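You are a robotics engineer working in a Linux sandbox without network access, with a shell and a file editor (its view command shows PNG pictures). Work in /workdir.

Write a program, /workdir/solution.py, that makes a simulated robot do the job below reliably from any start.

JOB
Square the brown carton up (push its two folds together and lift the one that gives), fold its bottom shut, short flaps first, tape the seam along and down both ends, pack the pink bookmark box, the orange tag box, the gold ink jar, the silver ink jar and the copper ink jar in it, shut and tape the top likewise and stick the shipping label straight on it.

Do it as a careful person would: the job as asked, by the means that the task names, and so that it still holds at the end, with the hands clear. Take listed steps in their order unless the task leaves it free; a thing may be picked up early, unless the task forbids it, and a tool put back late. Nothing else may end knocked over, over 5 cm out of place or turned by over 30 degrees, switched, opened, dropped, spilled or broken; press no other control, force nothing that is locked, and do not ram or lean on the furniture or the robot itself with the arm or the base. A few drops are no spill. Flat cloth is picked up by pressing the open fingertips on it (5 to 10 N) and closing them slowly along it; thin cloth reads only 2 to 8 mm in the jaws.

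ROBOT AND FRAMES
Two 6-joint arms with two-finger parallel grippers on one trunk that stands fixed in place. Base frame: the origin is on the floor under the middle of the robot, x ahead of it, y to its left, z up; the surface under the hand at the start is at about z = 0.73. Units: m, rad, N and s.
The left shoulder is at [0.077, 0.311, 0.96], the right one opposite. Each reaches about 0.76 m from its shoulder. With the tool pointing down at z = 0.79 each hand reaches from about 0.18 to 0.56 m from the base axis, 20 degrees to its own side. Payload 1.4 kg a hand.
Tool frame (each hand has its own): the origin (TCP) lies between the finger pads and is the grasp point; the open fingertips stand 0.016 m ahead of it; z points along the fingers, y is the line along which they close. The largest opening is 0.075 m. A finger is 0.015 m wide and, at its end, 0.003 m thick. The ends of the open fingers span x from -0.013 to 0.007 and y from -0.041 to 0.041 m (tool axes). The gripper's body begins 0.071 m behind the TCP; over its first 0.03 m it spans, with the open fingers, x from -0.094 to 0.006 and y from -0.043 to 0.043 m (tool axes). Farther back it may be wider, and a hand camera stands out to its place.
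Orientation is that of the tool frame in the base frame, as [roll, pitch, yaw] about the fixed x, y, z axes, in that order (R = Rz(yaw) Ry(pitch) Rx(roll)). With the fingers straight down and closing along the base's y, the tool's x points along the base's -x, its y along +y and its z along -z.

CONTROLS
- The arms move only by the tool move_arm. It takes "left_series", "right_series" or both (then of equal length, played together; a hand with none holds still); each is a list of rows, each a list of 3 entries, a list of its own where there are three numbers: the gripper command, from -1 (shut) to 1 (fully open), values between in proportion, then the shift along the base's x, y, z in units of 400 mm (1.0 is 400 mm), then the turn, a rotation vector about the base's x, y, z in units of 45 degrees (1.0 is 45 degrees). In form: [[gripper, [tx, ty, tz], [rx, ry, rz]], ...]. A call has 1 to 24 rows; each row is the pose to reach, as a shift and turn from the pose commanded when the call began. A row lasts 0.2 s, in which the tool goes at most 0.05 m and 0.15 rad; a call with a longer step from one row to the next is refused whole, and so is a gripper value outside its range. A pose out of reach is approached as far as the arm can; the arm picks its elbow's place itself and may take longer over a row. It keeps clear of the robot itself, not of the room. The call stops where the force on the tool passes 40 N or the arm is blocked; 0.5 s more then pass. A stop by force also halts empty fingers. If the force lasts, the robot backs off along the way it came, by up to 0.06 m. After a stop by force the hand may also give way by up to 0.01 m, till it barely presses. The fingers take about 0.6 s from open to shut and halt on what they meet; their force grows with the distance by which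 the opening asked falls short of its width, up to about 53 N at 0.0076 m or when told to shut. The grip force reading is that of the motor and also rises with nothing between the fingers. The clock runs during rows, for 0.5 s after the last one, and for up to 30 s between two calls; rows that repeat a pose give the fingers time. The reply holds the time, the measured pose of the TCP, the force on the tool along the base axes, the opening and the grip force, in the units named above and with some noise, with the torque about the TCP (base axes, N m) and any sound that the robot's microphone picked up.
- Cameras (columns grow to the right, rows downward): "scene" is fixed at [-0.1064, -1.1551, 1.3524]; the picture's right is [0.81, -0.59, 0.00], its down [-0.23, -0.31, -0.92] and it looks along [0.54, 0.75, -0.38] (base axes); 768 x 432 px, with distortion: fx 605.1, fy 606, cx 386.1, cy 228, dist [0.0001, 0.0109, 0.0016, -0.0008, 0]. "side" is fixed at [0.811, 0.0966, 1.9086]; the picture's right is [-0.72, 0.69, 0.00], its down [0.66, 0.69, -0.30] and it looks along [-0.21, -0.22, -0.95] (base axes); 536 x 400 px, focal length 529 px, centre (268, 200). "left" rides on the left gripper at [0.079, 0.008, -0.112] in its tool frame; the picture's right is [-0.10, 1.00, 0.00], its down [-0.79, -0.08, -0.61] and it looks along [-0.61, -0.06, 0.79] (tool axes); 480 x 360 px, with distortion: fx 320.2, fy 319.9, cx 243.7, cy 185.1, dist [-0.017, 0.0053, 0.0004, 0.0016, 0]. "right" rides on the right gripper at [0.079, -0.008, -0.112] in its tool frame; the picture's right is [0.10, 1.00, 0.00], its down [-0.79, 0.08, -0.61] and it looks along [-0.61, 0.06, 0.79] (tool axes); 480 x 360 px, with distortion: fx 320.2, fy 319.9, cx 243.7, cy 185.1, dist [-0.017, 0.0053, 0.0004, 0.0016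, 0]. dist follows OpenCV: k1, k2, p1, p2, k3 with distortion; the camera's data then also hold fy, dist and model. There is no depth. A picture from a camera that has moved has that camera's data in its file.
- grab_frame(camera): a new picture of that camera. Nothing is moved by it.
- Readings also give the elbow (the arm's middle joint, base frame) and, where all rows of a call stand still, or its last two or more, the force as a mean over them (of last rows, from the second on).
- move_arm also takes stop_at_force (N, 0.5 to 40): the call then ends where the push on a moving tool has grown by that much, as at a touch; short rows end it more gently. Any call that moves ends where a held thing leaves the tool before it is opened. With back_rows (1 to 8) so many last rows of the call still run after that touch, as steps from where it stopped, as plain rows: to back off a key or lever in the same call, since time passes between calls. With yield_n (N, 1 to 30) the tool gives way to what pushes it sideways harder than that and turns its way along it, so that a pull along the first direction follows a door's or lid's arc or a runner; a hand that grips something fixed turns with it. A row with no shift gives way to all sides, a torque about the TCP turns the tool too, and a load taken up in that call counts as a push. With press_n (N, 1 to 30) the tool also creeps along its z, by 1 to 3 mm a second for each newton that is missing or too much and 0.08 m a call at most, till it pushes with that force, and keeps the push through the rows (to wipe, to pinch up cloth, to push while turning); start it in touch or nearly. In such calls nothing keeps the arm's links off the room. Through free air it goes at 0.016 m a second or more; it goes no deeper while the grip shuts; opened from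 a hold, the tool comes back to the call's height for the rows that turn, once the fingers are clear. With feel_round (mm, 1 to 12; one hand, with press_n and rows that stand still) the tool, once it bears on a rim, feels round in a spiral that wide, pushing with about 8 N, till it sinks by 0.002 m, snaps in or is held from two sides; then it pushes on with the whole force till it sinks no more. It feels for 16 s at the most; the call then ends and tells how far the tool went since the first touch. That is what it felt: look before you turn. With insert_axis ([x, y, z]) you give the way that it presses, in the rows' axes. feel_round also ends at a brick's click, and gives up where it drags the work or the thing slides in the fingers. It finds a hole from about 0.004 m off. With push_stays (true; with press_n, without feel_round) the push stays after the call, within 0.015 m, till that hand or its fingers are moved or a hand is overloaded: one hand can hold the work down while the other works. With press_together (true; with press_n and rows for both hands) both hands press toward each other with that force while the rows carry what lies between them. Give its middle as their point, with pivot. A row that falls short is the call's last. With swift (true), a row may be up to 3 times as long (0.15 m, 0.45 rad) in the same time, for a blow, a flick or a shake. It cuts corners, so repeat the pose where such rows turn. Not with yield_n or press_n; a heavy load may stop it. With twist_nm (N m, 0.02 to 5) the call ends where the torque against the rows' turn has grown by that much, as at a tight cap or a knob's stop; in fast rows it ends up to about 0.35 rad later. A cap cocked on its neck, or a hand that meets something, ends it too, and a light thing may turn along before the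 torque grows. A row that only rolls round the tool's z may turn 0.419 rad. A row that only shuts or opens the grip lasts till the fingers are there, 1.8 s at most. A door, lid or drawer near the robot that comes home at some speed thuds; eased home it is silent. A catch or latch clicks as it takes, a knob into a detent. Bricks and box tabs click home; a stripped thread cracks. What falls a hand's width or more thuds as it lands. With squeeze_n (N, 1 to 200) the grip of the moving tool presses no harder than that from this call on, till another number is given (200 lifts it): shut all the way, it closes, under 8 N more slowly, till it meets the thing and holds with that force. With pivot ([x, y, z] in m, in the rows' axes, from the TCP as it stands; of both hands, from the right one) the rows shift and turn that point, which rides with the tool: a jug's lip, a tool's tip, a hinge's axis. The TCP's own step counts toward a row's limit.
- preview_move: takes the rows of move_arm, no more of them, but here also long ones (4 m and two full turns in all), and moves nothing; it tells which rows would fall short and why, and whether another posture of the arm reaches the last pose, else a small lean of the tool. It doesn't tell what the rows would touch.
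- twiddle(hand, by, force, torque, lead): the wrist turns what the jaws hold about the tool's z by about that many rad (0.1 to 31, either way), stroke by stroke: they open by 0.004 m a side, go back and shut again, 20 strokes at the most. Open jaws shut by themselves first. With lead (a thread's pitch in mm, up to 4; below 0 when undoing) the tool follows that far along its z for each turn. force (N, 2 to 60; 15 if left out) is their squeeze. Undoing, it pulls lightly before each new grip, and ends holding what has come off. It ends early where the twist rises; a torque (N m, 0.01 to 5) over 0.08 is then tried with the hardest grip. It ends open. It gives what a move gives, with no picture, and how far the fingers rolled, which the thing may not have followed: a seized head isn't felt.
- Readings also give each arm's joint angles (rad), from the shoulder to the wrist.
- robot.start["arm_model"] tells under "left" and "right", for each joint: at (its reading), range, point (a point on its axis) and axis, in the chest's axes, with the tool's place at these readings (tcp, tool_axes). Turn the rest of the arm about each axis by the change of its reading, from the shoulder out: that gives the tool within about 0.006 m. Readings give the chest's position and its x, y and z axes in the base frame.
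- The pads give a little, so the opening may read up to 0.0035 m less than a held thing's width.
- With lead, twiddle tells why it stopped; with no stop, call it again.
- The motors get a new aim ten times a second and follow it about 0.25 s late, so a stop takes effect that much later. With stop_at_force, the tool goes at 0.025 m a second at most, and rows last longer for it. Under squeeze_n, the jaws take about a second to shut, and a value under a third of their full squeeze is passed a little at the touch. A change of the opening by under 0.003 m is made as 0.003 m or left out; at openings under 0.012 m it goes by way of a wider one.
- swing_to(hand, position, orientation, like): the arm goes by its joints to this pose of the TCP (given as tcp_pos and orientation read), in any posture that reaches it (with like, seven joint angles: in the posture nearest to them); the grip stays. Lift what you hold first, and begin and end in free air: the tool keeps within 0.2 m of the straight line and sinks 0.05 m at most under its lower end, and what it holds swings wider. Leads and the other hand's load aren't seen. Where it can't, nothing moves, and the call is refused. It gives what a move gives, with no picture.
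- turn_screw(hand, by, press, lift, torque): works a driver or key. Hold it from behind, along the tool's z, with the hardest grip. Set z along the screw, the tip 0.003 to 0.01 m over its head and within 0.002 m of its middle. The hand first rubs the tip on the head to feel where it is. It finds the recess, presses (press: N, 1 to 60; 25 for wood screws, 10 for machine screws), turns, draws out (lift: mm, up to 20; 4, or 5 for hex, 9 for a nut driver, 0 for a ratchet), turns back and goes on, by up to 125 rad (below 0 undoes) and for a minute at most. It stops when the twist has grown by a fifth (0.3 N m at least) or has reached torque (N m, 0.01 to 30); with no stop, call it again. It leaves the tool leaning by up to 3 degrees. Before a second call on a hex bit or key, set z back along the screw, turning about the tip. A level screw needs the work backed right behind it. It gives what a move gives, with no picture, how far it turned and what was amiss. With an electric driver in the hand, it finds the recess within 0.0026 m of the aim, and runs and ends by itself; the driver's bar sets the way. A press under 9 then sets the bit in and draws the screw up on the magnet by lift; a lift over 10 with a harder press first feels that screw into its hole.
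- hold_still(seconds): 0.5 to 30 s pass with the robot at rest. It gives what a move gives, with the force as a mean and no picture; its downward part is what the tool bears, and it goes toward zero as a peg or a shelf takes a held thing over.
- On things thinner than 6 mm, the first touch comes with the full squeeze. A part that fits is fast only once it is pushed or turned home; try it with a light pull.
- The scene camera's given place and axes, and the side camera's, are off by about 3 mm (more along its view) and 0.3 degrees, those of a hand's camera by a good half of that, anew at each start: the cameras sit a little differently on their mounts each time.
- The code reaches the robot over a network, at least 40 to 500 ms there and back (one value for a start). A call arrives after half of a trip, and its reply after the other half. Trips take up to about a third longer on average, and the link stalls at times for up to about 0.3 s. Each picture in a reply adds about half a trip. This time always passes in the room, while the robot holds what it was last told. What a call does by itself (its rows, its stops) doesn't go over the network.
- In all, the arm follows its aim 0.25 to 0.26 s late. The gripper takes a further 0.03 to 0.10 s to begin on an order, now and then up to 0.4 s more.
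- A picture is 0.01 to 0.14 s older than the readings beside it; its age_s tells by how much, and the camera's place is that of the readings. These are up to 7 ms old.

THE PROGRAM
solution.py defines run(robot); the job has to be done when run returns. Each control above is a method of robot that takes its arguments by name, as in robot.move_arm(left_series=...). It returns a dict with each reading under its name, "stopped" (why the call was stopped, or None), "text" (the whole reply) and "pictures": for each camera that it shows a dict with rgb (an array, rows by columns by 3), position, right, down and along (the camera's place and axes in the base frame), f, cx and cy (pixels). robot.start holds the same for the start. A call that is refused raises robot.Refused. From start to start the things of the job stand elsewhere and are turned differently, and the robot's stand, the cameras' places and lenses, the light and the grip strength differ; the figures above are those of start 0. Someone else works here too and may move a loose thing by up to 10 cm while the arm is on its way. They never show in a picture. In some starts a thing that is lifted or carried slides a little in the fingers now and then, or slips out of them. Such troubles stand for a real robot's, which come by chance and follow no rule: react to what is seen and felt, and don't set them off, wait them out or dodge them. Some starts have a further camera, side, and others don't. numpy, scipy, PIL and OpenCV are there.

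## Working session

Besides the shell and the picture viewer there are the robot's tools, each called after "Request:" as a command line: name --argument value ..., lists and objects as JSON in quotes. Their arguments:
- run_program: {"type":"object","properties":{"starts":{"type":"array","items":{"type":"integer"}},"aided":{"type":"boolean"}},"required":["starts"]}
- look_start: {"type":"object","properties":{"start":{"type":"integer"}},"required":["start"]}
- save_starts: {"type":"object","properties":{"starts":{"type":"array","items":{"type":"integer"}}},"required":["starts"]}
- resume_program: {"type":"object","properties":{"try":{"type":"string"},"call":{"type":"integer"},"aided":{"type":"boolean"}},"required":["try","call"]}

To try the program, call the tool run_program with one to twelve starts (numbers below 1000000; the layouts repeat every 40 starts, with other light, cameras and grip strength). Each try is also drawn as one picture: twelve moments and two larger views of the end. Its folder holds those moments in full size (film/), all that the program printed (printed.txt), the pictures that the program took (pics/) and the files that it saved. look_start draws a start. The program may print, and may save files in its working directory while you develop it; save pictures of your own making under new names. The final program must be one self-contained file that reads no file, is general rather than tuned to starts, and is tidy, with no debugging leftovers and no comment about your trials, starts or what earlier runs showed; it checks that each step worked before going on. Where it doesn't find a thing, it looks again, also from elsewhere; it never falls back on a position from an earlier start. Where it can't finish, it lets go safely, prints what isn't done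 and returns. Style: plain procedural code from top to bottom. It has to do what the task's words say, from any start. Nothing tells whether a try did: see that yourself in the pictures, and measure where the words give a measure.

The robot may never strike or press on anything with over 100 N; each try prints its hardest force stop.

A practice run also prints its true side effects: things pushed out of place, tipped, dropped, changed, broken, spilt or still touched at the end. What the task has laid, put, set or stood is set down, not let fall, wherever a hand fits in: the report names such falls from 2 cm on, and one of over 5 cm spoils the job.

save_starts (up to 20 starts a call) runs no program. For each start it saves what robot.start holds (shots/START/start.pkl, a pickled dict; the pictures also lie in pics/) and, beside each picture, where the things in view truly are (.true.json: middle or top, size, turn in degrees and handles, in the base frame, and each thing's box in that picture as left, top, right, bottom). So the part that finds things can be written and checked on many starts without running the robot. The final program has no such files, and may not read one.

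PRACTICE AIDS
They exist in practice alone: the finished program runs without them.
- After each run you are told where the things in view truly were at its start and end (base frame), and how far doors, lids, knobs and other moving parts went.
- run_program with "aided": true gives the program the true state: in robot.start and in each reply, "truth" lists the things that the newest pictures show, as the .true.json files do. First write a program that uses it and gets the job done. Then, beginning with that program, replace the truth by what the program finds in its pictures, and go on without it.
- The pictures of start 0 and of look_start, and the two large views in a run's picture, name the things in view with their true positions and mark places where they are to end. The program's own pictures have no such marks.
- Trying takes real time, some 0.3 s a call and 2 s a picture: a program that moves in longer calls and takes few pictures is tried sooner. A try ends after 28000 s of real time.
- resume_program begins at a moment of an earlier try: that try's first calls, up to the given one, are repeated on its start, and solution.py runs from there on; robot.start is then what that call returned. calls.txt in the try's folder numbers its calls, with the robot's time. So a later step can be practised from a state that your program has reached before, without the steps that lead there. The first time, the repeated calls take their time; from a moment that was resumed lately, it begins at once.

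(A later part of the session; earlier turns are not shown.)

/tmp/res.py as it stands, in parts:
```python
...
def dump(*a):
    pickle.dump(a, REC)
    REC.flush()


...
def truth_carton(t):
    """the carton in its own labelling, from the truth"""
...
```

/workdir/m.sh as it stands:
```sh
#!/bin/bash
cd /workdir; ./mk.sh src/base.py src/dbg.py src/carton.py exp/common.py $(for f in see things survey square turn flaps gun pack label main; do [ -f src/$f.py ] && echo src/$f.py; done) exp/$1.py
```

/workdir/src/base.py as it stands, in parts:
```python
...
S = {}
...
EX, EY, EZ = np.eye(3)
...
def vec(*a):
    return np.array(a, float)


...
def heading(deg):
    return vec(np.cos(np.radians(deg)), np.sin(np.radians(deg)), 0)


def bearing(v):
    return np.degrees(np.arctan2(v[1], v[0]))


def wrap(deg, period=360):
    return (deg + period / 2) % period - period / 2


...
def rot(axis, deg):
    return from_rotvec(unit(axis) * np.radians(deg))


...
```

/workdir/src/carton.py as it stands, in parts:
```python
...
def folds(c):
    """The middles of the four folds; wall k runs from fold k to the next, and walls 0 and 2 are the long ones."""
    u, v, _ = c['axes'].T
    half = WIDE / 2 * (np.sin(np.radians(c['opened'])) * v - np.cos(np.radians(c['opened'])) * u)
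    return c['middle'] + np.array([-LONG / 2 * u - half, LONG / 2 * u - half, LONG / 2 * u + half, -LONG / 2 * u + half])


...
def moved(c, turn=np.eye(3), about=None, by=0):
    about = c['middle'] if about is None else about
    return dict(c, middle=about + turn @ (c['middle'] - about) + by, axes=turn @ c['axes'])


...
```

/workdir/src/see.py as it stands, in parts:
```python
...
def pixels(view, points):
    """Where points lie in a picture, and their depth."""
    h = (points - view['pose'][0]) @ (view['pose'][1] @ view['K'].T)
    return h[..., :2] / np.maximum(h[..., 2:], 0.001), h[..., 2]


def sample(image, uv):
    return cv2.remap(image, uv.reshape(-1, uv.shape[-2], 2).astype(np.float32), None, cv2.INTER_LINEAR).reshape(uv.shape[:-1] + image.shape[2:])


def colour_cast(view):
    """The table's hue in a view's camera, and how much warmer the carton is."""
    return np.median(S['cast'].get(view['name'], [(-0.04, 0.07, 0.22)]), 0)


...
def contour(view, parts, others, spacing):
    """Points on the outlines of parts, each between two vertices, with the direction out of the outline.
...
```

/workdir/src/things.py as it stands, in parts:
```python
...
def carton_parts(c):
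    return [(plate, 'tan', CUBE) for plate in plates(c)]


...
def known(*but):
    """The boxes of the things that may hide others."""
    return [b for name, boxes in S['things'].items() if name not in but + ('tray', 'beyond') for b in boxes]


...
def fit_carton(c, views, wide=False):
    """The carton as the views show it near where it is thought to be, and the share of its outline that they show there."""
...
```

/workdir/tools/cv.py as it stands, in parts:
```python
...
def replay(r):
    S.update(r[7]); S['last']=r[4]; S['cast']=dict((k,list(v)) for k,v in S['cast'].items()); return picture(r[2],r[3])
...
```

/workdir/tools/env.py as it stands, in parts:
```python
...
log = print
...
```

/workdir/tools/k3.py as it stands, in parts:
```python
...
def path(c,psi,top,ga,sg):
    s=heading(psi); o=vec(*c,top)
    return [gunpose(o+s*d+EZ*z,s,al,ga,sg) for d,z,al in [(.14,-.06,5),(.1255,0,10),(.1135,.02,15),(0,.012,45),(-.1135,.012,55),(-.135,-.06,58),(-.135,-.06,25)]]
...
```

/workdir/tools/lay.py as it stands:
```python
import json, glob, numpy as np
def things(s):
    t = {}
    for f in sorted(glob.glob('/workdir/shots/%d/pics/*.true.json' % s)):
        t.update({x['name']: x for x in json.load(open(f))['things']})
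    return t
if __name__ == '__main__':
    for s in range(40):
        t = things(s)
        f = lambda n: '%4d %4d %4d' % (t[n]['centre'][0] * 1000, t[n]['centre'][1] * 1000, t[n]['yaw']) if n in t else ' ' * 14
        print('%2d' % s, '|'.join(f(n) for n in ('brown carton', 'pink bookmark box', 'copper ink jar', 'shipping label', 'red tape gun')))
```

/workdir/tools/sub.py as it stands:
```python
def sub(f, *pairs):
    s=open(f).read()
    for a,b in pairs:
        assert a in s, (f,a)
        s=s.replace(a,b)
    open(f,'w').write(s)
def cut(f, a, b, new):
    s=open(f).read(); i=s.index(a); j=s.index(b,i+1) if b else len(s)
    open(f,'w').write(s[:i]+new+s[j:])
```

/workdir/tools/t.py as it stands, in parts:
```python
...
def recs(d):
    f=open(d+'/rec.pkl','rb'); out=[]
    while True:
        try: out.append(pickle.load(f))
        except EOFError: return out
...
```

```bash
cd /workdir && cat src/see.py; cat tools/fc.py tools/cv.py
```

```text
# ---------------------------------------------------------------- pictures

# A colour's direction from the table's hue (red over green, green over blue), its tolerance, and the strengths between which it sets in.
HUES = {'tan': (52, 38, 0.25, 0.65), 'card': (60, 50, 0.1, 0.45), 'pink': (-38, 18, 0.05, 0.18), 'orange': (50, 16, 0.17, 0.35),
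        'green': (165, 28, 0.08, 0.2), 'red': (-5, 22, 0.1, 0.3), 'tape': (60, 14, 0.2, 0.4)}
CUBE = np.array([[x, y, z] for x in (-1, 1) for y in (-1, 1) for z in (-1, 1)], float)
DRUM = np.array([heading(a) + z * EZ for a in range(0, 360, 15) for z in (-1, 1)])
PLINTH = np.array([[x, y, z] for x in (-0.08, 0.16) for y in np.linspace(-0.45, 0.45, 19) for z in (0.7, 0.862)])


def ramp(v, low, high):
    return np.clip((v - low) / (high - low), 0, 1)


def nudged(at, by):
    return at[0] + by[:3], from_rotvec(by[3:6]) @ at[1]


def picture(name, shot=None):
    """A camera's view: where it stood, its lens, brightness and hues without the lens's distortion, and what the robot hides."""
    shot = shot or grab(name)
    K = np.array([[shot['f'], 0, shot['cx'] - 0.5], [0, shot.get('fy', shot['f']), shot['cy'] - 0.5], [0, 0, 1]])
    rgba = cv2.undistort(np.dstack([shot['rgb'], np.ones(shot['rgb'].shape[:2])]).astype(np.float32), K, np.array(shot.get('dist', np.zeros(5)), float))
    sharp, soft = [cv2.GaussianBlur(rgba[..., :3], (0, 0), blur) + 10 for blur in (0.6, 1.0)]
    view = dict(name=name, K=K, look=np.dstack([sharp.mean(2), 3 * (soft[..., 0] - soft[..., 1]), 2 * (soft[..., 1] - soft[..., 2])]),
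                hues=np.log(soft[..., :2] / soft[..., 1:]), glare=ramp(soft[..., 0], 240, 258), free=(rgba[..., 3] > 0.99).astype(np.uint8), arms=np.zeros((0, 4)), likeness={})
    view['pose'] = vec(*shot['position']), Rotation.from_matrix(np.array([shot[k] for k in ('right', 'down', 'along')]).T).as_matrix()
    if name in HANDS:
        p, R = read_pose(name)
        view.update(q=read_joints(name), mount=(R.T @ (view['pose'][0] - p), R.T @ view['pose'][1]))
        view['pose'] = within(pose(name), view['mount'])
        fingers = hand_shape(name, width(name))[:64, :3]
        for side in (0, 1):
            ends = np.vstack([fingers[side::2], fingers[side::2] * vec(1, 0, 1) + (side - 0.5) * width(name) * EY])
            cv2.fillConvexPoly(view['free'], cv2.convexHull(pixels(dict(view, pose=view['mount']), ends)[0].astype(np.int32)), 0)
        view['free'][int(K[1, 2] + 0.32 * K[1, 1]):] = 0
    else:
        view['pose'] = nudged(view['pose'], S['nudge'].get(name, np.zeros(6)))
        uv, depth = pixels(view, PLINTH)
        cv2.fillConvexPoly(view['free'], cv2.convexHull(uv[depth > 0.1].astype(np.int32)), 0)
    view['free'] = cv2.erode(view['free'], np.ones((11, 11), np.uint8), borderValue=0)
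    for hand in HANDS:
        middles, radii, _ = arm_balls(hand, read_joints(hand), hand_shape(hand, width(hand)))
        upper = np.vstack([np.linspace(middles[-1], shoulder(hand), 5)[1:], shoulder(hand) - 0.06 * EZ])
        balls = np.vstack([np.c_[middles, np.maximum(radii, 0.012) + 0.004], np.c_[upper, np.full(5, 0.05)]])
        view['arms'] = np.vstack([view['arms'], balls[-15 - len(S['held'][hand]):-15] if hand == name else balls])
    return view


def pixels(view, points):
    """Where points lie in a picture, and their depth."""
    h = (points - view['pose'][0]) @ (view['pose'][1] @ view['K'].T)
    return h[..., :2] / np.maximum(h[..., 2:], 0.001), h[..., 2]


def sample(image, uv):
    return cv2.remap(image, uv.reshape(-1, uv.shape[-2], 2).astype(np.float32), None, cv2.INTER_LINEAR).reshape(uv.shape[:-1] + image.shape[2:])


def colour_cast(view):
    """The table's hue in a view's camera, and how much warmer the carton is."""
    return np.median(S['cast'].get(view['name'], [(-0.04, 0.07, 0.22)]), 0)


def likeness(view, colour):
    """How much each pixel has a colour, from 0 to 1; of warm and white only differences count."""
    if colour not in view['likeness']:
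        *cast, tan = colour_cast(view)
        (a, b), light = np.moveaxis(view['hues'] - cast, 2, 0), view['look'][..., 0]
        if colour == 'warm':
            like = np.minimum(a + b, 0.5) / 0.12
        elif colour == 'white':
            like = np.log(light) / 0.4 - np.maximum(np.hypot(a, b) - 0.15, 0) / 0.1
        elif colour == 'grey':
            like = ramp(0.5 * a + b, 0.08, -0.08) * ramp(np.abs(a - 0.4 * b), 0.16, 0.09)
        else:
            direction, tolerance, weak, strong = HUES[colour]
            strength = (a + b) / tan if colour in ('tan', 'card') else np.hypot(a, b)
            like = ramp(strength, weak, strong) * ramp(np.abs(wrap(np.degrees(np.arctan2(b, a)) - direction)), 1.8 * tolerance, tolerance) * ramp(light, 18, 30)
        view['likeness'][colour] = like.astype(np.float32)
    return view['likeness'][colour]


def crossings(origin, points, boxes):
    """For rays from an origin through points, the share of the way at which each enters each box, or infinity."""
    middle, axes, half = [np.array(part) for part in zip(*boxes)]
    start, way = np.einsum('bi,bij->bj', origin - middle, axes), np.einsum('ni,bij->nbj', points - origin, axes) + 1e-12
    near, far = ((-np.sign(way) * half - start) / way).max(-1), ((np.sign(way) * half - start) / way).min(-1)
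    return np.where((near < far) & (near > 0), near, np.inf)


def in_sight(view, points, boxes):
    origin, (uv, depth) = view['pose'][0], pixels(view, points)
    rays, balls = points - origin, view['arms'][:, :3] - origin
    length = np.linalg.norm(rays, axis=1)
    along = np.clip(rays @ balls.T / length[:, None], 0, length[:, None])
    hidden = ((balls ** 2).sum(1) - 2 * along * (rays @ balls.T) / length[:, None] + along ** 2 < view['arms'][:, 3] ** 2).any(1)
    if len(boxes):
        hidden |= crossings(origin, points, boxes).min(1) < 1
    return (depth > 0.03) & (sample(view['free'], uv[None])[0] > 0) & ~hidden


def balance(view, parts):
    """Notes the hue that the table has round the flat carton in this camera, and how much warmer the carton is."""
    line = contour(view, parts, [], 0.005)
    if len(line['points']) > 30:
        table, card = [np.median(sample(view['hues'], pixels(view, line['points'][None] + side * line['out'])[0])[0], 0) for side in (0.025, -0.015)]
        S['cast'].setdefault(view['name'], []).append(np.r_[table, np.clip((card - table).sum(), 0.12, 0.3)])


# ---------------------------------------------------------------- fitting shapes to pictures

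def vertices(parts):
    """A part is a box, its colour, and CUBE or DRUM for its form."""
    return [middle + (form * half) @ axes.T for (middle, axes, half), _, form in parts]


def contour(view, parts, others, spacing):
    """Points on the outlines of parts, each between two vertices, with the direction out of the outline.
    Where others is a list of boxes, only the points that the view shows."""
    origin, rows, first, every = view['pose'][0], [np.zeros((0, 4))], 0, vertices(parts)
    for i, ends in enumerate(every):
        uv, depth = pixels(view, ends)
        if depth.min() > 0.02:
            a = cv2.convexHull(uv.astype(np.float32), returnPoints=False)[:, 0]
            b = np.roll(a, -1)
            lengths = np.linalg.norm(ends[b] - ends[a], axis=1)
            gone = np.arange(spacing / 2, lengths.sum(), spacing)
            j = np.searchsorted(lengths.cumsum(), gone)
            rows.append(np.c_[first + a[j], first + b[j], 1 - (lengths.cumsum()[j] - gone) / lengths[j], np.full(len(j), i)])
        first += len(ends)
    rows, every = np.vstack(rows), np.vstack(every)
    (a, b, part), share = rows[:, [0, 1, 3]].T.astype(int), rows[:, 2:3]
    points = every[a] + (every[b] - every[a]) * share
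    out = np.cross(every[b] - every[a], points - origin)
    out /= np.linalg.norm(out, axis=1, keepdims=True) + 1e-12
    line = dict(a=a, b=b, share=share, points=points, out=out, colour=np.array([p[1] for p in parts])[part])
    if not len(points):
        return dict(line, backed=np.zeros(0, bool))
    hits = crossings(origin, points + 0.003 * out, [p[0] for p in parts])
    hits[np.arange(len(part)), part] = np.inf
    hits[(np.array([p[1] for p in parts]) != line['colour'][:, None]) & (hits > 0.98)] = np.inf
    behind = (hits.min(1) - 1) * np.linalg.norm(points - origin, axis=1)
    keep = (behind > 0.012) & (others is None or in_sight(view, points, others))
    return {key: value[keep] for key, value in dict(line, backed=np.isfinite(behind)).items()}


def colours(view, line, uv):
    """How much pixels have the colour of the outline's point that they belong to; the points run along the first axis."""
    found = np.zeros(uv.shape[:-1], np.float32)
    for colour in set(line['colour']):
        found[line['colour'] == colour] = sample(likeness(view, colour), uv[line['colour'] == colour])
    return found


def edges(view, line, reach):
    """The likeliest edge within a reach of each point of an outline: how far out it lies, how sure it is, and a pixel's size there."""
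    pixel = pixels(view, line['points'])[1] / view['K'][0, 0]
    count = int(max(reach / np.median(pixel), 1.5) * 2)
    offsets = np.arange(-count - 6, count + 7) / 2
    uv = pixels(view, line['points'][:, None] + (pixel[:, None] * offsets)[..., None] * line['out'][:, None])[0]
    look, own, free = sample(view['look'], uv), np.clip(colours(view, line, uv), 0, 1), sample(view['free'], uv)
    drop, lit = look[:, 4:-8] - look[:, 8:-4], np.isin(line['colour'], ('card', 'white'))[:, None]
    change = np.where(lit, np.maximum(drop @ vec(1, 0.4, 0.6), 0), np.linalg.norm(drop, axis=-1))
    maybe = np.maximum(own, sample(view['glare'], uv))
    inner, outer = np.maximum(maybe[:, :-12], maybe[:, 2:-10]), np.minimum(own[:, 12:], own[:, 10:-2])
    inner = np.maximum(inner, 0.8 * ramp(look[:, :-12, 0] / (look[:, 12:, 0] + 1), 1.1, 1.3) * np.isin(line['colour'], ('card', 'tan'))[:, None])
    sure = change / (change + 0.1 * np.maximum(look[:, :-12, 0], look[:, 12:, 0]) + 3) * (0.15 + 0.85 * inner) * (1 - np.where(line['backed'][:, None], 0.4, 0.75 * outer * ~lit)) * free[:, 6:-6]
    sure[:, 1:-1] *= (change[:, 1:-1] >= change[:, 2:]) & (change[:, 1:-1] >= change[:, :-2])
    j = 1 + (sure * np.exp(-0.5 * (offsets[6:-6] * 2 / count) ** 2))[:, 1:-1].argmax(1)
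    i = np.arange(len(j))
    before, peak, after = change[i, j - 1], change[i, j], change[i, j + 1]
    fine = np.clip((after - before) / (4 * peak - 2 * before - 2 * after + 1e-9), -0.5, 0.5)
    return (offsets[j + 6] + fine / 2) * pixel, sure[i, j], pixel


def cover(view, parts, move, margin):
    """How well an outline parts its colour from the rest, for each of many ways in which move shifts its points."""
    line = contour(view, parts, None, 1.5 * margin)
    line = {key: value[~line['backed']] for key, value in line.items()}
    if not len(line['points']):
        return 0
    inner, outer = [pixels(view, move(line['points'] + side * margin * line['out']).swapaxes(0, 1))[0] for side in (-1, 1)]
    return ((np.clip(colours(view, line, inner) - colours(view, line, outer), -0.5, 1) - 0.2) * sample(view['free'], inner) * sample(view['free'], outer)).sum(0)


def search(make, views, others, middle, extent, step, yaws, count=1):
    """Of the free places within an extent of a middle and these turns, those few at which make(x, y, yaw) covers its colours best."""
    shifts = np.array([[x, y, 0] for x in np.arange(-extent[0], extent[0], step) for y in np.arange(-extent[1], extent[1], step)])
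    scores, peaks = np.zeros((len(yaws), len(shifts))), []
    for view in views:
        for i, yaw in enumerate(yaws):
            scores[i] += cover(view, make(vec(*middle[:2], yaw)), lambda points: points + shifts[:, None], step)
    scores[:, gaps(make(vec(*middle[:2], 0))[0][0][0] + shifts, others) < 0.01] = -np.inf
    for _ in range(count):
        i, j = np.unravel_index(scores.argmax(), scores.shape)
        peaks.append(vec(*(middle[:2] + shifts[j, :2]), yaws[i]))
        scores[np.ix_(np.abs(wrap(np.asarray(yaws) - yaws[i])) < 25, np.linalg.norm(shifts - shifts[j], axis=1) < 3 * step)] = -np.inf
    return peaks


def refine(make, x, spread, views, others, slops, reaches, spacing=0.007, blur=0.001):
    """Fits the numbers x of the shape make(x) to the edges in views, each of which may be off by its slop in place and turn.
    Edges may seem to lie out by blur pixels. Gives x, the share of the outline that was found,
    and for all numbers (x, then six a view, then its blur) their changes and what is known of them."""
    n, prior = len(x), np.concatenate([spread] + [np.repeat(slop, 3) for slop in slops] + [np.full(len(views), blur)])
    change = np.zeros(len(prior))
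    for reach in reaches:
        parts = make(x + change[:n])
        slopes = np.stack([np.vstack(vertices(make(x + change[:n] + 0.01 * d))) - np.vstack(vertices(parts)) for d in np.diag(spread)] or [np.vstack(vertices(parts))], -1)[..., :n] / 0.01
        rows, found = [np.zeros((0, len(prior) + 3))], []
        for i, view in enumerate(views):
            view = dict(view, pose=nudged(view['pose'], change[n + 6 * i:n + 6 * i + 6]))
            line = contour(view, parts, others, spacing)
            if len(line['points']) > 3:
                miss, sure, pixel = edges(view, line, reach)
                J = np.zeros((len(miss), len(prior)))
                J[:, :n] = np.einsum('ni,nij->nj', line['out'], slopes[line['a']] + (slopes[line['b']] - slopes[line['a']]) * line['share'][..., None])
                J[:, n + 6 * i:n + 6 * i + 6] = -np.c_[line['out'], np.cross(line['points'] - view['pose'][0], line['out'])] * np.repeat(slops[i], 3)
                J[:, i - len(views)], miss = blur * pixel, miss - change[i - len(views)] * pixel
                rows.append(np.c_[J, miss, sure ** 2, np.hypot(pixel, 0.0007)])
                found += list(((sure > 0.25) & (np.abs(miss) < 2 * pixel + 0.001))[~line['backed']])
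        rows, step = np.vstack(rows), np.zeros(len(prior))
        J, (miss, sure, size) = rows[:, :-3], rows[:, -3:].T
        for tolerance in (1, 0.5, 0.3, 0.25):
            weight = sure / size ** 2 / (1 + ((miss - J @ step) / np.maximum(tolerance * reach, size)) ** 2) ** 2
            information = J.T * weight @ J + np.eye(len(prior))
            step = np.linalg.solve(information, J.T @ (weight * miss) - change / prior)
        change += step * prior
    return x + change[:n], np.sum(found) / (len(found) + 8), change, information / np.outer(prior, prior)


def lids(view):
    """The places where a view shows a circle like a jar's lid, each with the share of it that shows and with the metal that it seems to be."""
    if 'lids' not in view:
        grid = np.stack(np.broadcast_arrays(*np.ix_(np.arange(0.16, 0.84, 0.0015), np.arange(-0.8, 0.45, 0.0015)), TABLE + 0.0425), -1)
        uv, view['lids'] = pixels(view, grid)[0], []
        look, hues = sample(view['look'], uv), cv2.blur(sample(view['hues'], uv), (13, 13)) - colour_cast(view)[:2]
        # Squared as complex numbers, the slopes of an edge are the same whichever of its sides is the brighter.
        slope = np.square(np.gradient(look, axis=0) + 1j * np.gradient(look, axis=1)).sum(-1)
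        slope *= cv2.erode(sample(view['free'], uv), np.ones((3, 3))) / (np.abs(slope) + (0.02 * look[..., 0] + 0.7) ** 2)
        at = 0.0015 * (np.arange(-15, 16)[:, None] + 1j * np.arange(-15, 16))
        ring = np.exp(-((np.abs(at) - 0.0187) / 0.0015) ** 2)
        ring = ring / ring.sum() * np.exp(2j * np.angle(at))
        share = cv2.filter2D(slope.real, -1, ring.real) + cv2.filter2D(slope.imag, -1, ring.imag)
        for i, j in np.argwhere((share > 0.4) & (share == cv2.dilate(share, np.ones((21, 21))))):
            a, b = hues[i, j]
            view['lids'].append((grid[i, j], share[i, j], 'silver' if a + b < 0.12 else 'gold' if b > 1.7 * a else 'copper'))
    return view['lids']
"""fc.py RUN n... : fit the carton on these snaps together, draw"""
import os
from cv import *
run=sys.argv[1]; ns=[int(a) for a in sys.argv[2:] if a.isdigit()]
rs=[r for r in recs('/workdir/runs/'+run) if r[0]=='snap' and r[1] in ns]
vs=[replay(r) for r in rs]
c,f=fit_carton(S['carton'],vs); c,f=fit_carton(c,vs); print(f, S['cast'].keys(), {k:np.median(v,0).round(2) for k,v in S['cast'].items()})
ims=[]
for r,v in zip(rs,vs):
    c1,f1=fit_carton(c,[v]); print(v['name'],round(f1,2))
    im=draw(v,carton_parts(c1),known('carton'),scale=3)
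    uv=pixels(v,corners(plates(c)))[0]*3; lo=np.maximum(uv.min(0)-90,0).astype(int); hi=(uv.max(0)+90).astype(int)
    ims.append(im[lo[1]:hi[1],lo[0]:hi[0]].copy())
    like=cv2.resize((np.clip(likeness(v,'tan'),0,1)*255).astype(np.uint8),None,fx=3,fy=3); g=cv2.resize((v['glare']*255).astype(np.uint8),None,fx=3,fy=3)
    ims.append(np.dstack([like,like,np.maximum(like,g)])[lo[1]:hi[1],lo[0]:hi[0]].copy())
mosaic(ims,int(os.environ.get('C',4)),int(os.environ.get('W',350)))
import sys; sys.path.insert(0,'/workdir/tools')
from env import *
import env
def replay(r):
    S.update(r[7]); S['last']=r[4]; S['cast']=dict((k,list(v)) for k,v in S['cast'].items()); return picture(r[2],r[3])
K=np.r_[[57.3]*6,[1000]*3,57.3,57.3]
if __name__=='__main__':
  out={}
  for s in (37,0,25,33,29,12):
    start(s); c=own(things(s)); x=vec(*c['middle'][:2],bearing(c['axes'][:,0]))
    rs=[r for r in recs('/workdir/runs/070_start%d'%s) if r[0]=='snap']
    for h in HANDS:
        vs=[];fs=[]
        for r in rs:
            if r[2]==h:
                v=replay(r); f,v['pose'],kn=sight_carton(v,x,11); fs.append(f)
                if f>.6: v['known']=kn; vs.append({k:v[k] for k in ('q','mount','pose','known','name')}); vs[-1]['aim']=S['aim'][h]
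        out[s,h]=vs; print(s,h,np.round(fs,2))
  pickle.dump(out,open('/workdir/v/cv.pkl','wb'))
```

```bash
cd /workdir/tools && C=4 W=380 python3 fc.py 103_start268 200 201 202 205
```

```text
0.41106719367588934 dict_keys(['scene', 'side', 'right', 'left']) {'scene': array([-0.02,  0.06,  0.2 ], dtype=float32), 'side': array([-0.03,  0.06,  0.16], dtype=float32), 'right': array([-0.02,  0.06,  0.12], dtype=float32), 'left': array([0.  , 0.07, 0.14], dtype=float32)}
scene 0.57
left 0.33
side 0.4
right 0.38
```

View /workdir/v/a.png

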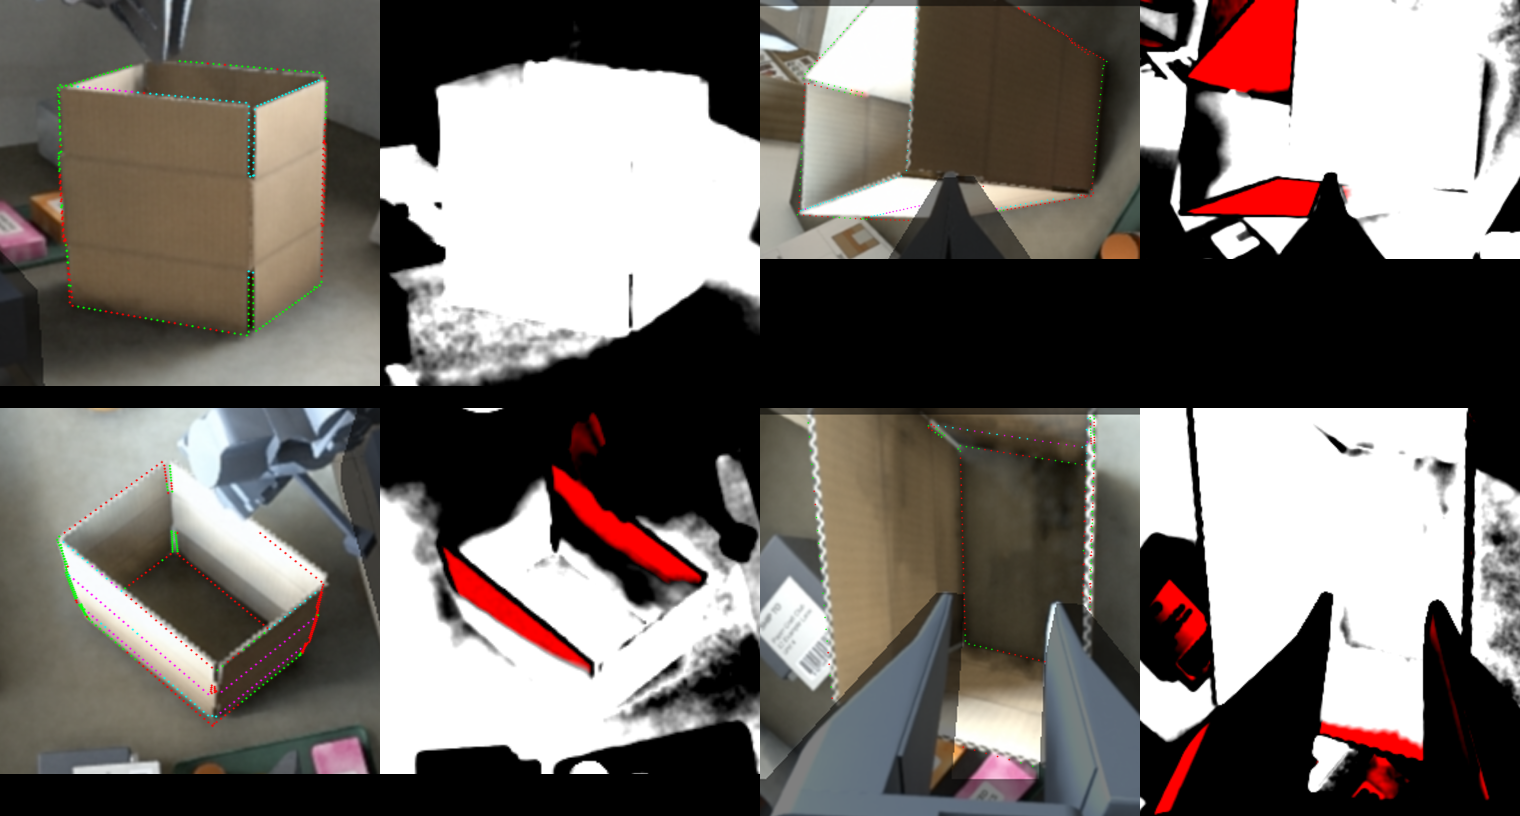

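```bash
cd /workdir/tools && cat env.py | head -60; cat > ce0.py <<'E'
"""collects carton views (not flat) with the pose fitted from the truth, into v/cartons.pkl"""
from cv import *
import re,os,glob
out=[]
for run in sorted(glob.glob('/workdir/runs/103_*')+glob.glob('/workdir/runs/098_*')):
    L=open(run+'/log.txt').read()
    sees=[(int(m[1]),m[2].count(',')+1) for m in re.finditer(r"see #(\d+) 0 \[(.*?)\].*ERR",L)]
    R={r[1]:r for r in recs(run) if r[0]=='snap'}
    pick=sees[::max(1,len(sees)//7)][:8]
    for n,k in pick:
        rs=[R[m] for m in range(n-k+1,n+1) if m in R]
        if len(rs)!=k: continue
        S.pop('own',None); S.update(rs[-1][7]); t={}
        for r in rs: t.update({x['name']:x for x in (r[5]['things'] if isinstance(r[5],dict) else r[5])})
        tc=truth_carton(t)
        if tc is None or tc['opened']<10: continue
        out.append((os.path.basename(run),n,rs,tc))
    print(run,len(out),flush=True)
pickle.dump(out,open('/workdir/v/cartons.pkl','wb'))
E
cd .. && ./m.sh full && cd tools && time python3 ce0.py | tail -2; ls -la ../v/cartons.pkl
```

```text
exec(open('/workdir/tools/t.py').read())
for f in ('carton', 'see', 'things', 'survey', 'square', 'turn', 'flaps', 'gun', 'pack', 'label'):
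    try: exec(open('/workdir/src/%s.py' % f).read())
    except FileNotFoundError: pass
exec(open('/workdir/exp/common.py').read())
log = print
S['fault']={h:np.zeros(11) for h in HANDS}; S['grip']={h:-1 for h in HANDS}; S['held']={h:np.zeros((0,4)) for h in HANDS}; S['things']={}
def scene(dx, dy):
    S['things'] = {}; things37()
    for k in S['things']: S['things'][k] = [(m + vec(dx, dy if k != 'board' else dy, 0), a, h) for m, a, h in S['things'][k]]
def truth():
    t = S['last'].get('truth') or []
    t = t['things'] if isinstance(t, dict) else t
    return {x['name']: x for x in t}
from lay import things
import time
def start(s):
    st=pickle.load(open('/workdir/shots/%d/start.pkl'%s,'rb'))
    class R: pass
    R.start=st; S.clear(); begin(R); return st
def draw(view, parts, others=(), reach=0.004, rgb=None, scale=1):
    L=view['look']; g=L[...,0]+(L[...,2]/2-L[...,1]/3)/3; im=np.dstack([g-L[...,2]/2,g,g+L[...,1]/3])-10
    im=(255*(np.clip(im,0,255)/255)**.8).astype(np.uint8); im[view['free']==0]//=2
    im=cv2.resize(im,None,fx=scale,fy=scale,interpolation=cv2.INTER_CUBIC)
    if len(parts):
        line=contour(view,parts,others,0.007)
        if len(line['points'])>3:
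            miss,sure,pixel=edges(view,line,reach)
            for uv,s,m,p,b in zip(pixels(view,line['points'])[0],sure,miss,pixel,line['backed']):
                cv2.circle(im,tuple(((uv+.5)*scale*16-8).astype(int).tolist()),20,((0,255,0) if not b else (255,255,0)) if s>.25 and abs(m)<2*p+.001 else ((0,0,255) if not b else (255,0,255)),-1,16,4)
    return im
def mosaic(ims,cols=3,w=480,f='/workdir/v/a.png'):
    ims=[cv2.resize(i,(w,int(i.shape[0]*w/i.shape[1])),interpolation=cv2.INTER_AREA) for i in ims]; h=max(i.shape[0] for i in ims)
    ims=[np.pad(i,((0,h-i.shape[0]),(0,0),(0,0))) for i in ims]; ims+=[ims[0]*0]*(-len(ims)%cols)
    cv2.imwrite(f,np.vstack([np.hstack(ims[i:i+cols]) for i in range(0,len(ims),cols)]))
def quiet(*a): pass
def own(t):
    global log
    S.pop('own',None); keep=S.get('last'); S['last']={'truth':list(t.values())}; l=log; log=quiet; c=truth_carton(t); log=l; S['last']=keep; return c
/workdir/runs/103_start267 141
/workdir/runs/103_start268 149
-rw-r--r-- 1 agent agent 205606304 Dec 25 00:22 ../v/cartons.pkl
real	0m6.780s
user	0m5.095s
sys	0m1.785s
```

```bash
cd /workdir/tools && cat > ce1.py <<'E'
from cv import *
log=quiet
D=pickle.load(open('/workdir/v/cartons.pkl','rb')); rows=[]; fits=[]
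for i,(run,n,rs,tc) in enumerate(D):
    vs=[replay(r) for r in rs]; c,f=fit_carton(tc,vs); fits.append((c,f))
    for v in vs:
        c1=c
        line=contour(v,carton_parts(c1),known('carton'),0.01)
        if len(line['points'])<5: continue
        k=~line['backed']; *cast,tan=colour_cast(v)
        for side in (-1,1):
            uv=pixels(v,line['points'][k]+side*0.009*line['out'][k])[0]
            if len(uv)<2: continue
            h=sample(v['hues'],uv[None])[0]-cast; l=sample(v['look'],uv[None])[0][:,0]
            rows.append(np.c_[np.full(len(l),i),np.full(len(l),v['name']=='scene'),np.full(len(l),side),l,h,np.full(len(l),tan)])
rows=np.vstack(rows); pickle.dump((rows,fits),open('/workdir/v/ce1.pkl','wb'))
for sc in (1,0):
  for lo,hi in ((0,40),(40,60),(60,90),(90,130),(130,170),(170,210),(210,240),(240,300)):
    o=''
    for side in (-1,1):
        r=rows[(rows[:,1]==sc)&(rows[:,2]==side)&(rows[:,3]>=lo)&(rows[:,3]<hi)]
        if len(r)>5: o+=' | %5d %s'%(len(r),np.percentile(r[:,4]+r[:,5],[5,15,50,85,95]).round(2))
    print(sc,lo,o)
print(np.percentile([f for c,f in fits],[0,5,10,25,50,90]).round(2), np.percentile(rows[:,6],[5,25,50,75,95]))
E
time python3 ce1.py
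```

```text
1 0  |   711 [0.21 0.32 0.49 0.57 0.65] |  2383 [-0.13  0.05  0.15  0.33  0.45]
1 40  |  5759 [0.29 0.41 0.49 0.56 0.62] |  4556 [-0.15 -0.    0.09  0.27  0.47]
1 60  |  7186 [0.19 0.32 0.45 0.55 0.61] |  6594 [-0.27 -0.04  0.05  0.19  0.49]
1 90  |  2215 [0.1  0.2  0.3  0.39 0.5 ] |  5731 [-0.16 -0.03  0.01  0.16  0.3 ]
1 130  |  2558 [0.16 0.2  0.25 0.31 0.45] |  3701 [-0.14 -0.03  0.01  0.1   0.25]
1 170  |  3040 [0.15 0.19 0.22 0.28 0.4 ] |   752 [-0.2  -0.16  0.    0.23  0.57]
1 210  |  2124 [0.11 0.14 0.2  0.24 0.29] |   250 [-0.18 -0.17 -0.01  0.21  0.38]
1 240  |   599 [-0.05 -0.    0.09  0.17  0.19] |   225 [-0.14 -0.09 -0.02  0.07  0.16]
0 0  |  1103 [0.37 0.42 0.5  0.94 1.14] |  1202 [-0.05  0.05  0.12  0.24  0.33]
0 40  |  3202 [0.34 0.39 0.47 0.55 0.63] |   994 [-0.06 -0.04  0.07  0.42  0.57]
0 60  |  1116 [0.16 0.24 0.35 0.5  0.59] |  1250 [-0.08 -0.02  0.05  0.34  0.62]
0 90  |  1026 [0.1  0.19 0.25 0.28 0.35] |  3406 [-0.08 -0.05  0.    0.12  0.23]
0 130  |  1171 [0.05 0.16 0.21 0.26 0.28] |  3639 [-0.08 -0.05 -0.01  0.03  0.09]
0 170  |  1954 [0.1  0.16 0.21 0.27 0.32] |  1082 [-0.12 -0.08 -0.01  0.15  0.21]
0 210  |  1261 [0.03 0.14 0.18 0.22 0.27] |   183 [-0.14 -0.08  0.01  0.19  0.21]
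0 240  |  1061 [-0.07 -0.07  0.03  0.15  0.2 ] |   138 [-0.15 -0.1  -0.06  0.    0.12]
[0.38 0.51 0.55 0.67 0.75 0.88] [0.137 0.203 0.227 0.24  0.266]
real	0m26.571s
user	0m51.708s
sys	0m0.264s
```

```bash
cd /workdir/tools && cat > ce2.py <<'E'
from cv import *
log=quiet
D=pickle.load(open('/workdir/v/cartons.pkl','rb')); good=[];bad=[];errs=[]
rng=np.random.default_rng(0)
for i,(run,n,rs,tc) in enumerate(D):
    vs=[replay(r) for r in rs]; c,f=fit_carton(moved(tc,rot(EZ,rng.normal(0,3)),by=vec(*rng.normal(0,.006,2),0)),vs); good.append(f)
    errs.append([*(1000*(c['middle']-tc['middle'])[:2]),wrap(bearing(c['axes'][:,0])-bearing(tc['axes'][:,0])),c['opened']-tc['opened']])
    w=moved(tc,rot(EZ,rng.choice([-25,0,25])),by=heading(rng.uniform(0,360))*0.045) if i%2 or tc['flaps'].max()>20 else dict(tc,opened=tc['opened']-40)
    c2,f2=fit_carton(w,vs)
    if np.linalg.norm(folds(c2)-folds(c),axis=1).max()>0.02: bad.append(f2)
errs=np.abs(errs)
print('good',np.percentile(good,[0,2,5,10,25,50,90]).round(2),'bad',np.percentile(bad,[50,75,90,95,98,100]).round(2),len(bad))
print('err',np.percentile(errs,[50,90,100],axis=0).round(1).tolist())
print([(D[i][0][-3:],D[i][1],round(good[i],2)) for i in np.argsort(good)[:10]])
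E
export OMP_NUM_THREADS=1; python3 ce2.py; cd ..; python3 - <<'E'
exec(open('tools/sub.py').read())
sub('src/see.py', ("""            strength = (a + b) / tan if colour in ('tan', 'card') else np.hypot(a, b)
""", """            full = np.interp(light, (50, 130), (0.47, tan)) if colour == 'tan' else tan
            strength = (a + b) / full if colour in ('tan', 'card') else np.hypot(a, b)
"""), ('''of warm and white only differences count."""''', '''of warm and white only differences count. Card is browner in the shade."""'''))
E
cd tools; python3 ce2.py
```

```text
good [0.36 0.45 0.5  0.55 0.66 0.76 0.88] bad [0.21 0.3  0.36 0.41 0.45 0.51] 131
err [[2.4, 3.0, 0.2, 0.1], [5.9, 6.7, 0.6, 1.2], [13.8, 13.2, 8.2, 7.6]]
[('268', 246, np.float64(0.36)), ('204', 272, np.float64(0.36)), ('204', 223, np.float64(0.37)), ('261', 363, np.float64(0.45)), ('261', 169, np.float64(0.48)), ('255', 262, np.float64(0.48)), ('264', 356, np.float64(0.48)), ('268', 220, np.float64(0.5)), ('268', 262, np.float64(0.5)), ('268', 201, np.float64(0.5))]
good [0.4  0.6  0.67 0.71 0.78 0.84 0.91] bad [0.23 0.31 0.41 0.46 0.52 0.59] 125
err [[2.4, 2.7, 0.2, 0.1], [5.7, 6.9, 0.6, 1.2], [7.3, 13.1, 1.0, 3.0]]
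[('204', 223, np.float64(0.4)), ('204', 272, np.float64(0.43)), ('261', 363, np.float64(0.6)), ('261', 169, np.float64(0.6)), ('204', 360, np.float64(0.61)), ('262', 361, np.float64(0.64)), ('264', 164, np.float64(0.66)), ('204', 455, np.float64(0.66)), ('264', 356, np.float64(0.67)), ('262', 229, np.float64(0.68))]
```

```bash
cd /workdir; for r in 260 265 259; do echo == $r; grep -v "^  #\|travel\|aim " runs/103_start$r/log.txt | sed -n '/^hard/,$p' | cut -c1-170 | sed 's/\[[-0-9. ]\{24,\}\]//g' | head -16; done
```

```text
== 260
hard 27
  see #80 0 ['sc'] found 0.54 [ 345. -177.  758.] yaw 83 open 19  ERR [-31.  30.  22.] rot [ 0. -0.  2.] open 17 flaps [ 0.  0.  0. -0.  
  see #81 1 ['sc', 'si'] found 0.69 [ 381. -199.  759.] yaw 81 open 20  ERR [ 4.  8. 22.] rot [ 0. -0. -0.] open 18 flaps [ 0.  0.  0. -0
TROUBLE 81 the fold did not lift
STEP squaring the carton up 88 202.2
  see #91 0 ['sc', 'le'] found 0.51 [ 380. -202.  761.] yaw 81 open 19  ERR [ 3.  5. 25.] rot [-0. -0. -0.] open 17 flaps [ 0.  0.  0. -0
  see #92 1 ['sc', 'le', 'si'] found 0.58 [ 381. -200.  760.] yaw 81 open 19  ERR [ 4.  7. 24.] rot [-0. -0. -0.] open 17 flaps [ 0.  0. 
square 0 (0, 0) cost 0.2
  see #97 0 ['sc', 'le'] found 0.62 [ 381. -201.  763.] yaw 81 open 19  ERR [ 4.  6. 26.] rot [-0.  0. -0.] open 17 flaps [ 0.  0.  0.  0
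TROUBLE 105 the carton does not give
STEP squaring the carton up 113 246.0
  see #116 0 ['sc', 'le'] found 0.53 [ 377. -216.  763.] yaw 81 open 19  ERR [ 3.  2. 27.] rot [-0.  0.  0.] open 17 flaps [ 0.  0.  0.  
  see #117 1 ['sc', 'le', 'si'] found 0.54 [ 379. -211.  760.] yaw 80 open 18  ERR [ 5.  6. 24.] rot [-0.  0.  0.] open 16 flaps [ 0.  0.
  see #120 2 ['sc', 'le', 'si', 'ri'] found 0.49 [ 378. -211.  761.] yaw 80 open 19  ERR [ 4.  6. 25.] rot [-0.  0.  0.] open 17 flaps [ 
  see #123 3 ['sc', 'le', 'si', 'ri', 'ri'] found 0.47 [ 379. -209.  762.] yaw 80 open 19  ERR [ 4.  9. 26.] rot [-0.  0.  0.] open 17 fl
TROUBLE 125 the carton is not as it should be
== 265
hard 27
  see #78 0 ['sc'] found 0.51 [ 354. -248.  772.] yaw 84 open 31  ERR [-48.  21.  36.] rot [ 0. -0.  2.] open 29 flaps [ 0.  0.  0. -0.  
  see #79 1 ['sc', 'si'] found 0.39 [ 395. -256.  773.] yaw 81 open 31  ERR [-7. 13. 36.] rot [ 0. -0. -1.] open 29 flaps [ 0.  0.  0. -0
TROUBLE 79 the carton is not as it should be
STEP squaring the carton up 87 201.8
  see #90 0 ['sc', 'le'] found 0.46 [ 354. -249.  772.] yaw 84 open 31  ERR [-48.  20.  36.] rot [-0.  0.  1.] open 29 flaps [ 0.  0.  0.
  see #91 1 ['sc', 'le', 'si'] found 0.37 [ 400. -239.  796.] yaw 82 open 56  ERR [-2. 30. 59.] rot [-0.  0. -1.] open 54 flaps [ 0.  0. 
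  see #94 2 ['sc', 'le', 'si', 'ri'] found 0.37 [ 399. -238.  793.] yaw 82 open 52  ERR [-3. 31. 57.] rot [-0.  0. -1.] open 50 flaps [ 0
  see #97 3 ['sc', 'le', 'si', 'ri', 'ri'] found 0.35 [ 402. -239.  795.] yaw 82 open 52  ERR [-0. 30. 58.] rot [-0.  0. -0.] open 50 fla
TROUBLE 99 the carton is not as it should be
STEP squaring the carton up 106 246.8
  see #109 0 ['sc', 'le'] found 0.46 [ 354. -249.  772.] yaw 84 open 31  ERR [-48.  20.  36.] rot [-0.  0.  1.] open 29 flaps [ 0.  0.  0
  see #110 1 ['sc', 'le', 'si'] found 0.37 [ 401. -239.  796.] yaw 82 open 55  ERR [-1. 30. 59.] rot [-0.  0. -1.] open 53 flaps [ 0.  0.
  see #113 2 ['sc', 'le', 'si', 'ri'] found 0.37 [ 399. -238.  793.] yaw 82 open 52  ERR [-3. 32. 57.] rot [-0.  0. -1.] open 50 flaps [ 
  see #116 3 ['sc', 'le', 'si', 'ri', 'ri'] found 0.33 [ 402. -239.  799.] yaw 83 open 53  ERR [-1. 31. 63.] rot [-0.  0.  0.] open 51 fl
TROUBLE 118 the carton is not as it should be
== 259
hard 27
  see #96 0 ['sc'] found 0.86 [ 397. -135.  810.] yaw 79 open 90  ERR [-4.  4. -0.] rot [-1.  0.  0.] open 0 flaps [ 0.  0.  0. -0.  0. -
  see #114 0 ['sc', 'le'] found 0.90 [ 477. -291.  790.] yaw 119 open 47  ERR [-3.  0.  1.] rot [0. 0. 0.] open -0 flaps [ 0.  0.  0. -0.
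TROUBLE 115 the carton does not stay square
STEP squaring the carton up 122 242.3
  see #125 0 ['sc', 'le'] found 0.87 [ 474. -296.  792.] yaw 119 open 48  ERR [-6. -5.  3.] rot [0. 0. 0.] open -0 flaps [ 0.  0.  0. -0.
square 0 (-10, 0) cost 0.6
  see #130 0 ['sc', 'le'] found 0.86 [ 474. -293.  793.] yaw 119 open 47  ERR [-6. -2.  4.] rot [0. 0. 0.] open -0 flaps [ 0.  0.  0. -0.
  see #141 0 ['sc'] found 0.69 [ 448. -228.  808.] yaw 119 open 88  ERR [-2.  7. -5.] rot [2. 1. 1.] open -1 flaps [ 0.  0.  0. -0.  0.  
TROUBLE 141 the fold did not lift
STEP squaring the carton up 149 286.3
  see #152 0 ['sc', 'le'] found 0.39 [ 449. -261.  808.] yaw 118 open 89  ERR [-36.  33.  19.] rot [-0. -0.  0.] open 41 flaps [ 0.  0.  
  see #153 1 ['sc', 'le', 'si'] found 0.35 [ 448. -261.  810.] yaw 118 open 86  ERR [-36.  33.  20.] rot [-0. -0. -0.] open 38 flaps [ 0.
  see #155 2 ['sc', 'le', 'si', 'ri'] found 0.31 [ 458. -254.  810.] yaw 119 open 87  ERR [-27.  40.  21.] rot [-0.  0.  1.] open 39 flap
  see #158 3 ['sc', 'le', 'si', 'ri', 'ri'] found 0.32 [ 455. -251.  811.] yaw 118 open 89  ERR [-30.  43.  21.] rot [-0. -0.  0.] open 4
TROUBLE 160 the carton is not as it should be
```

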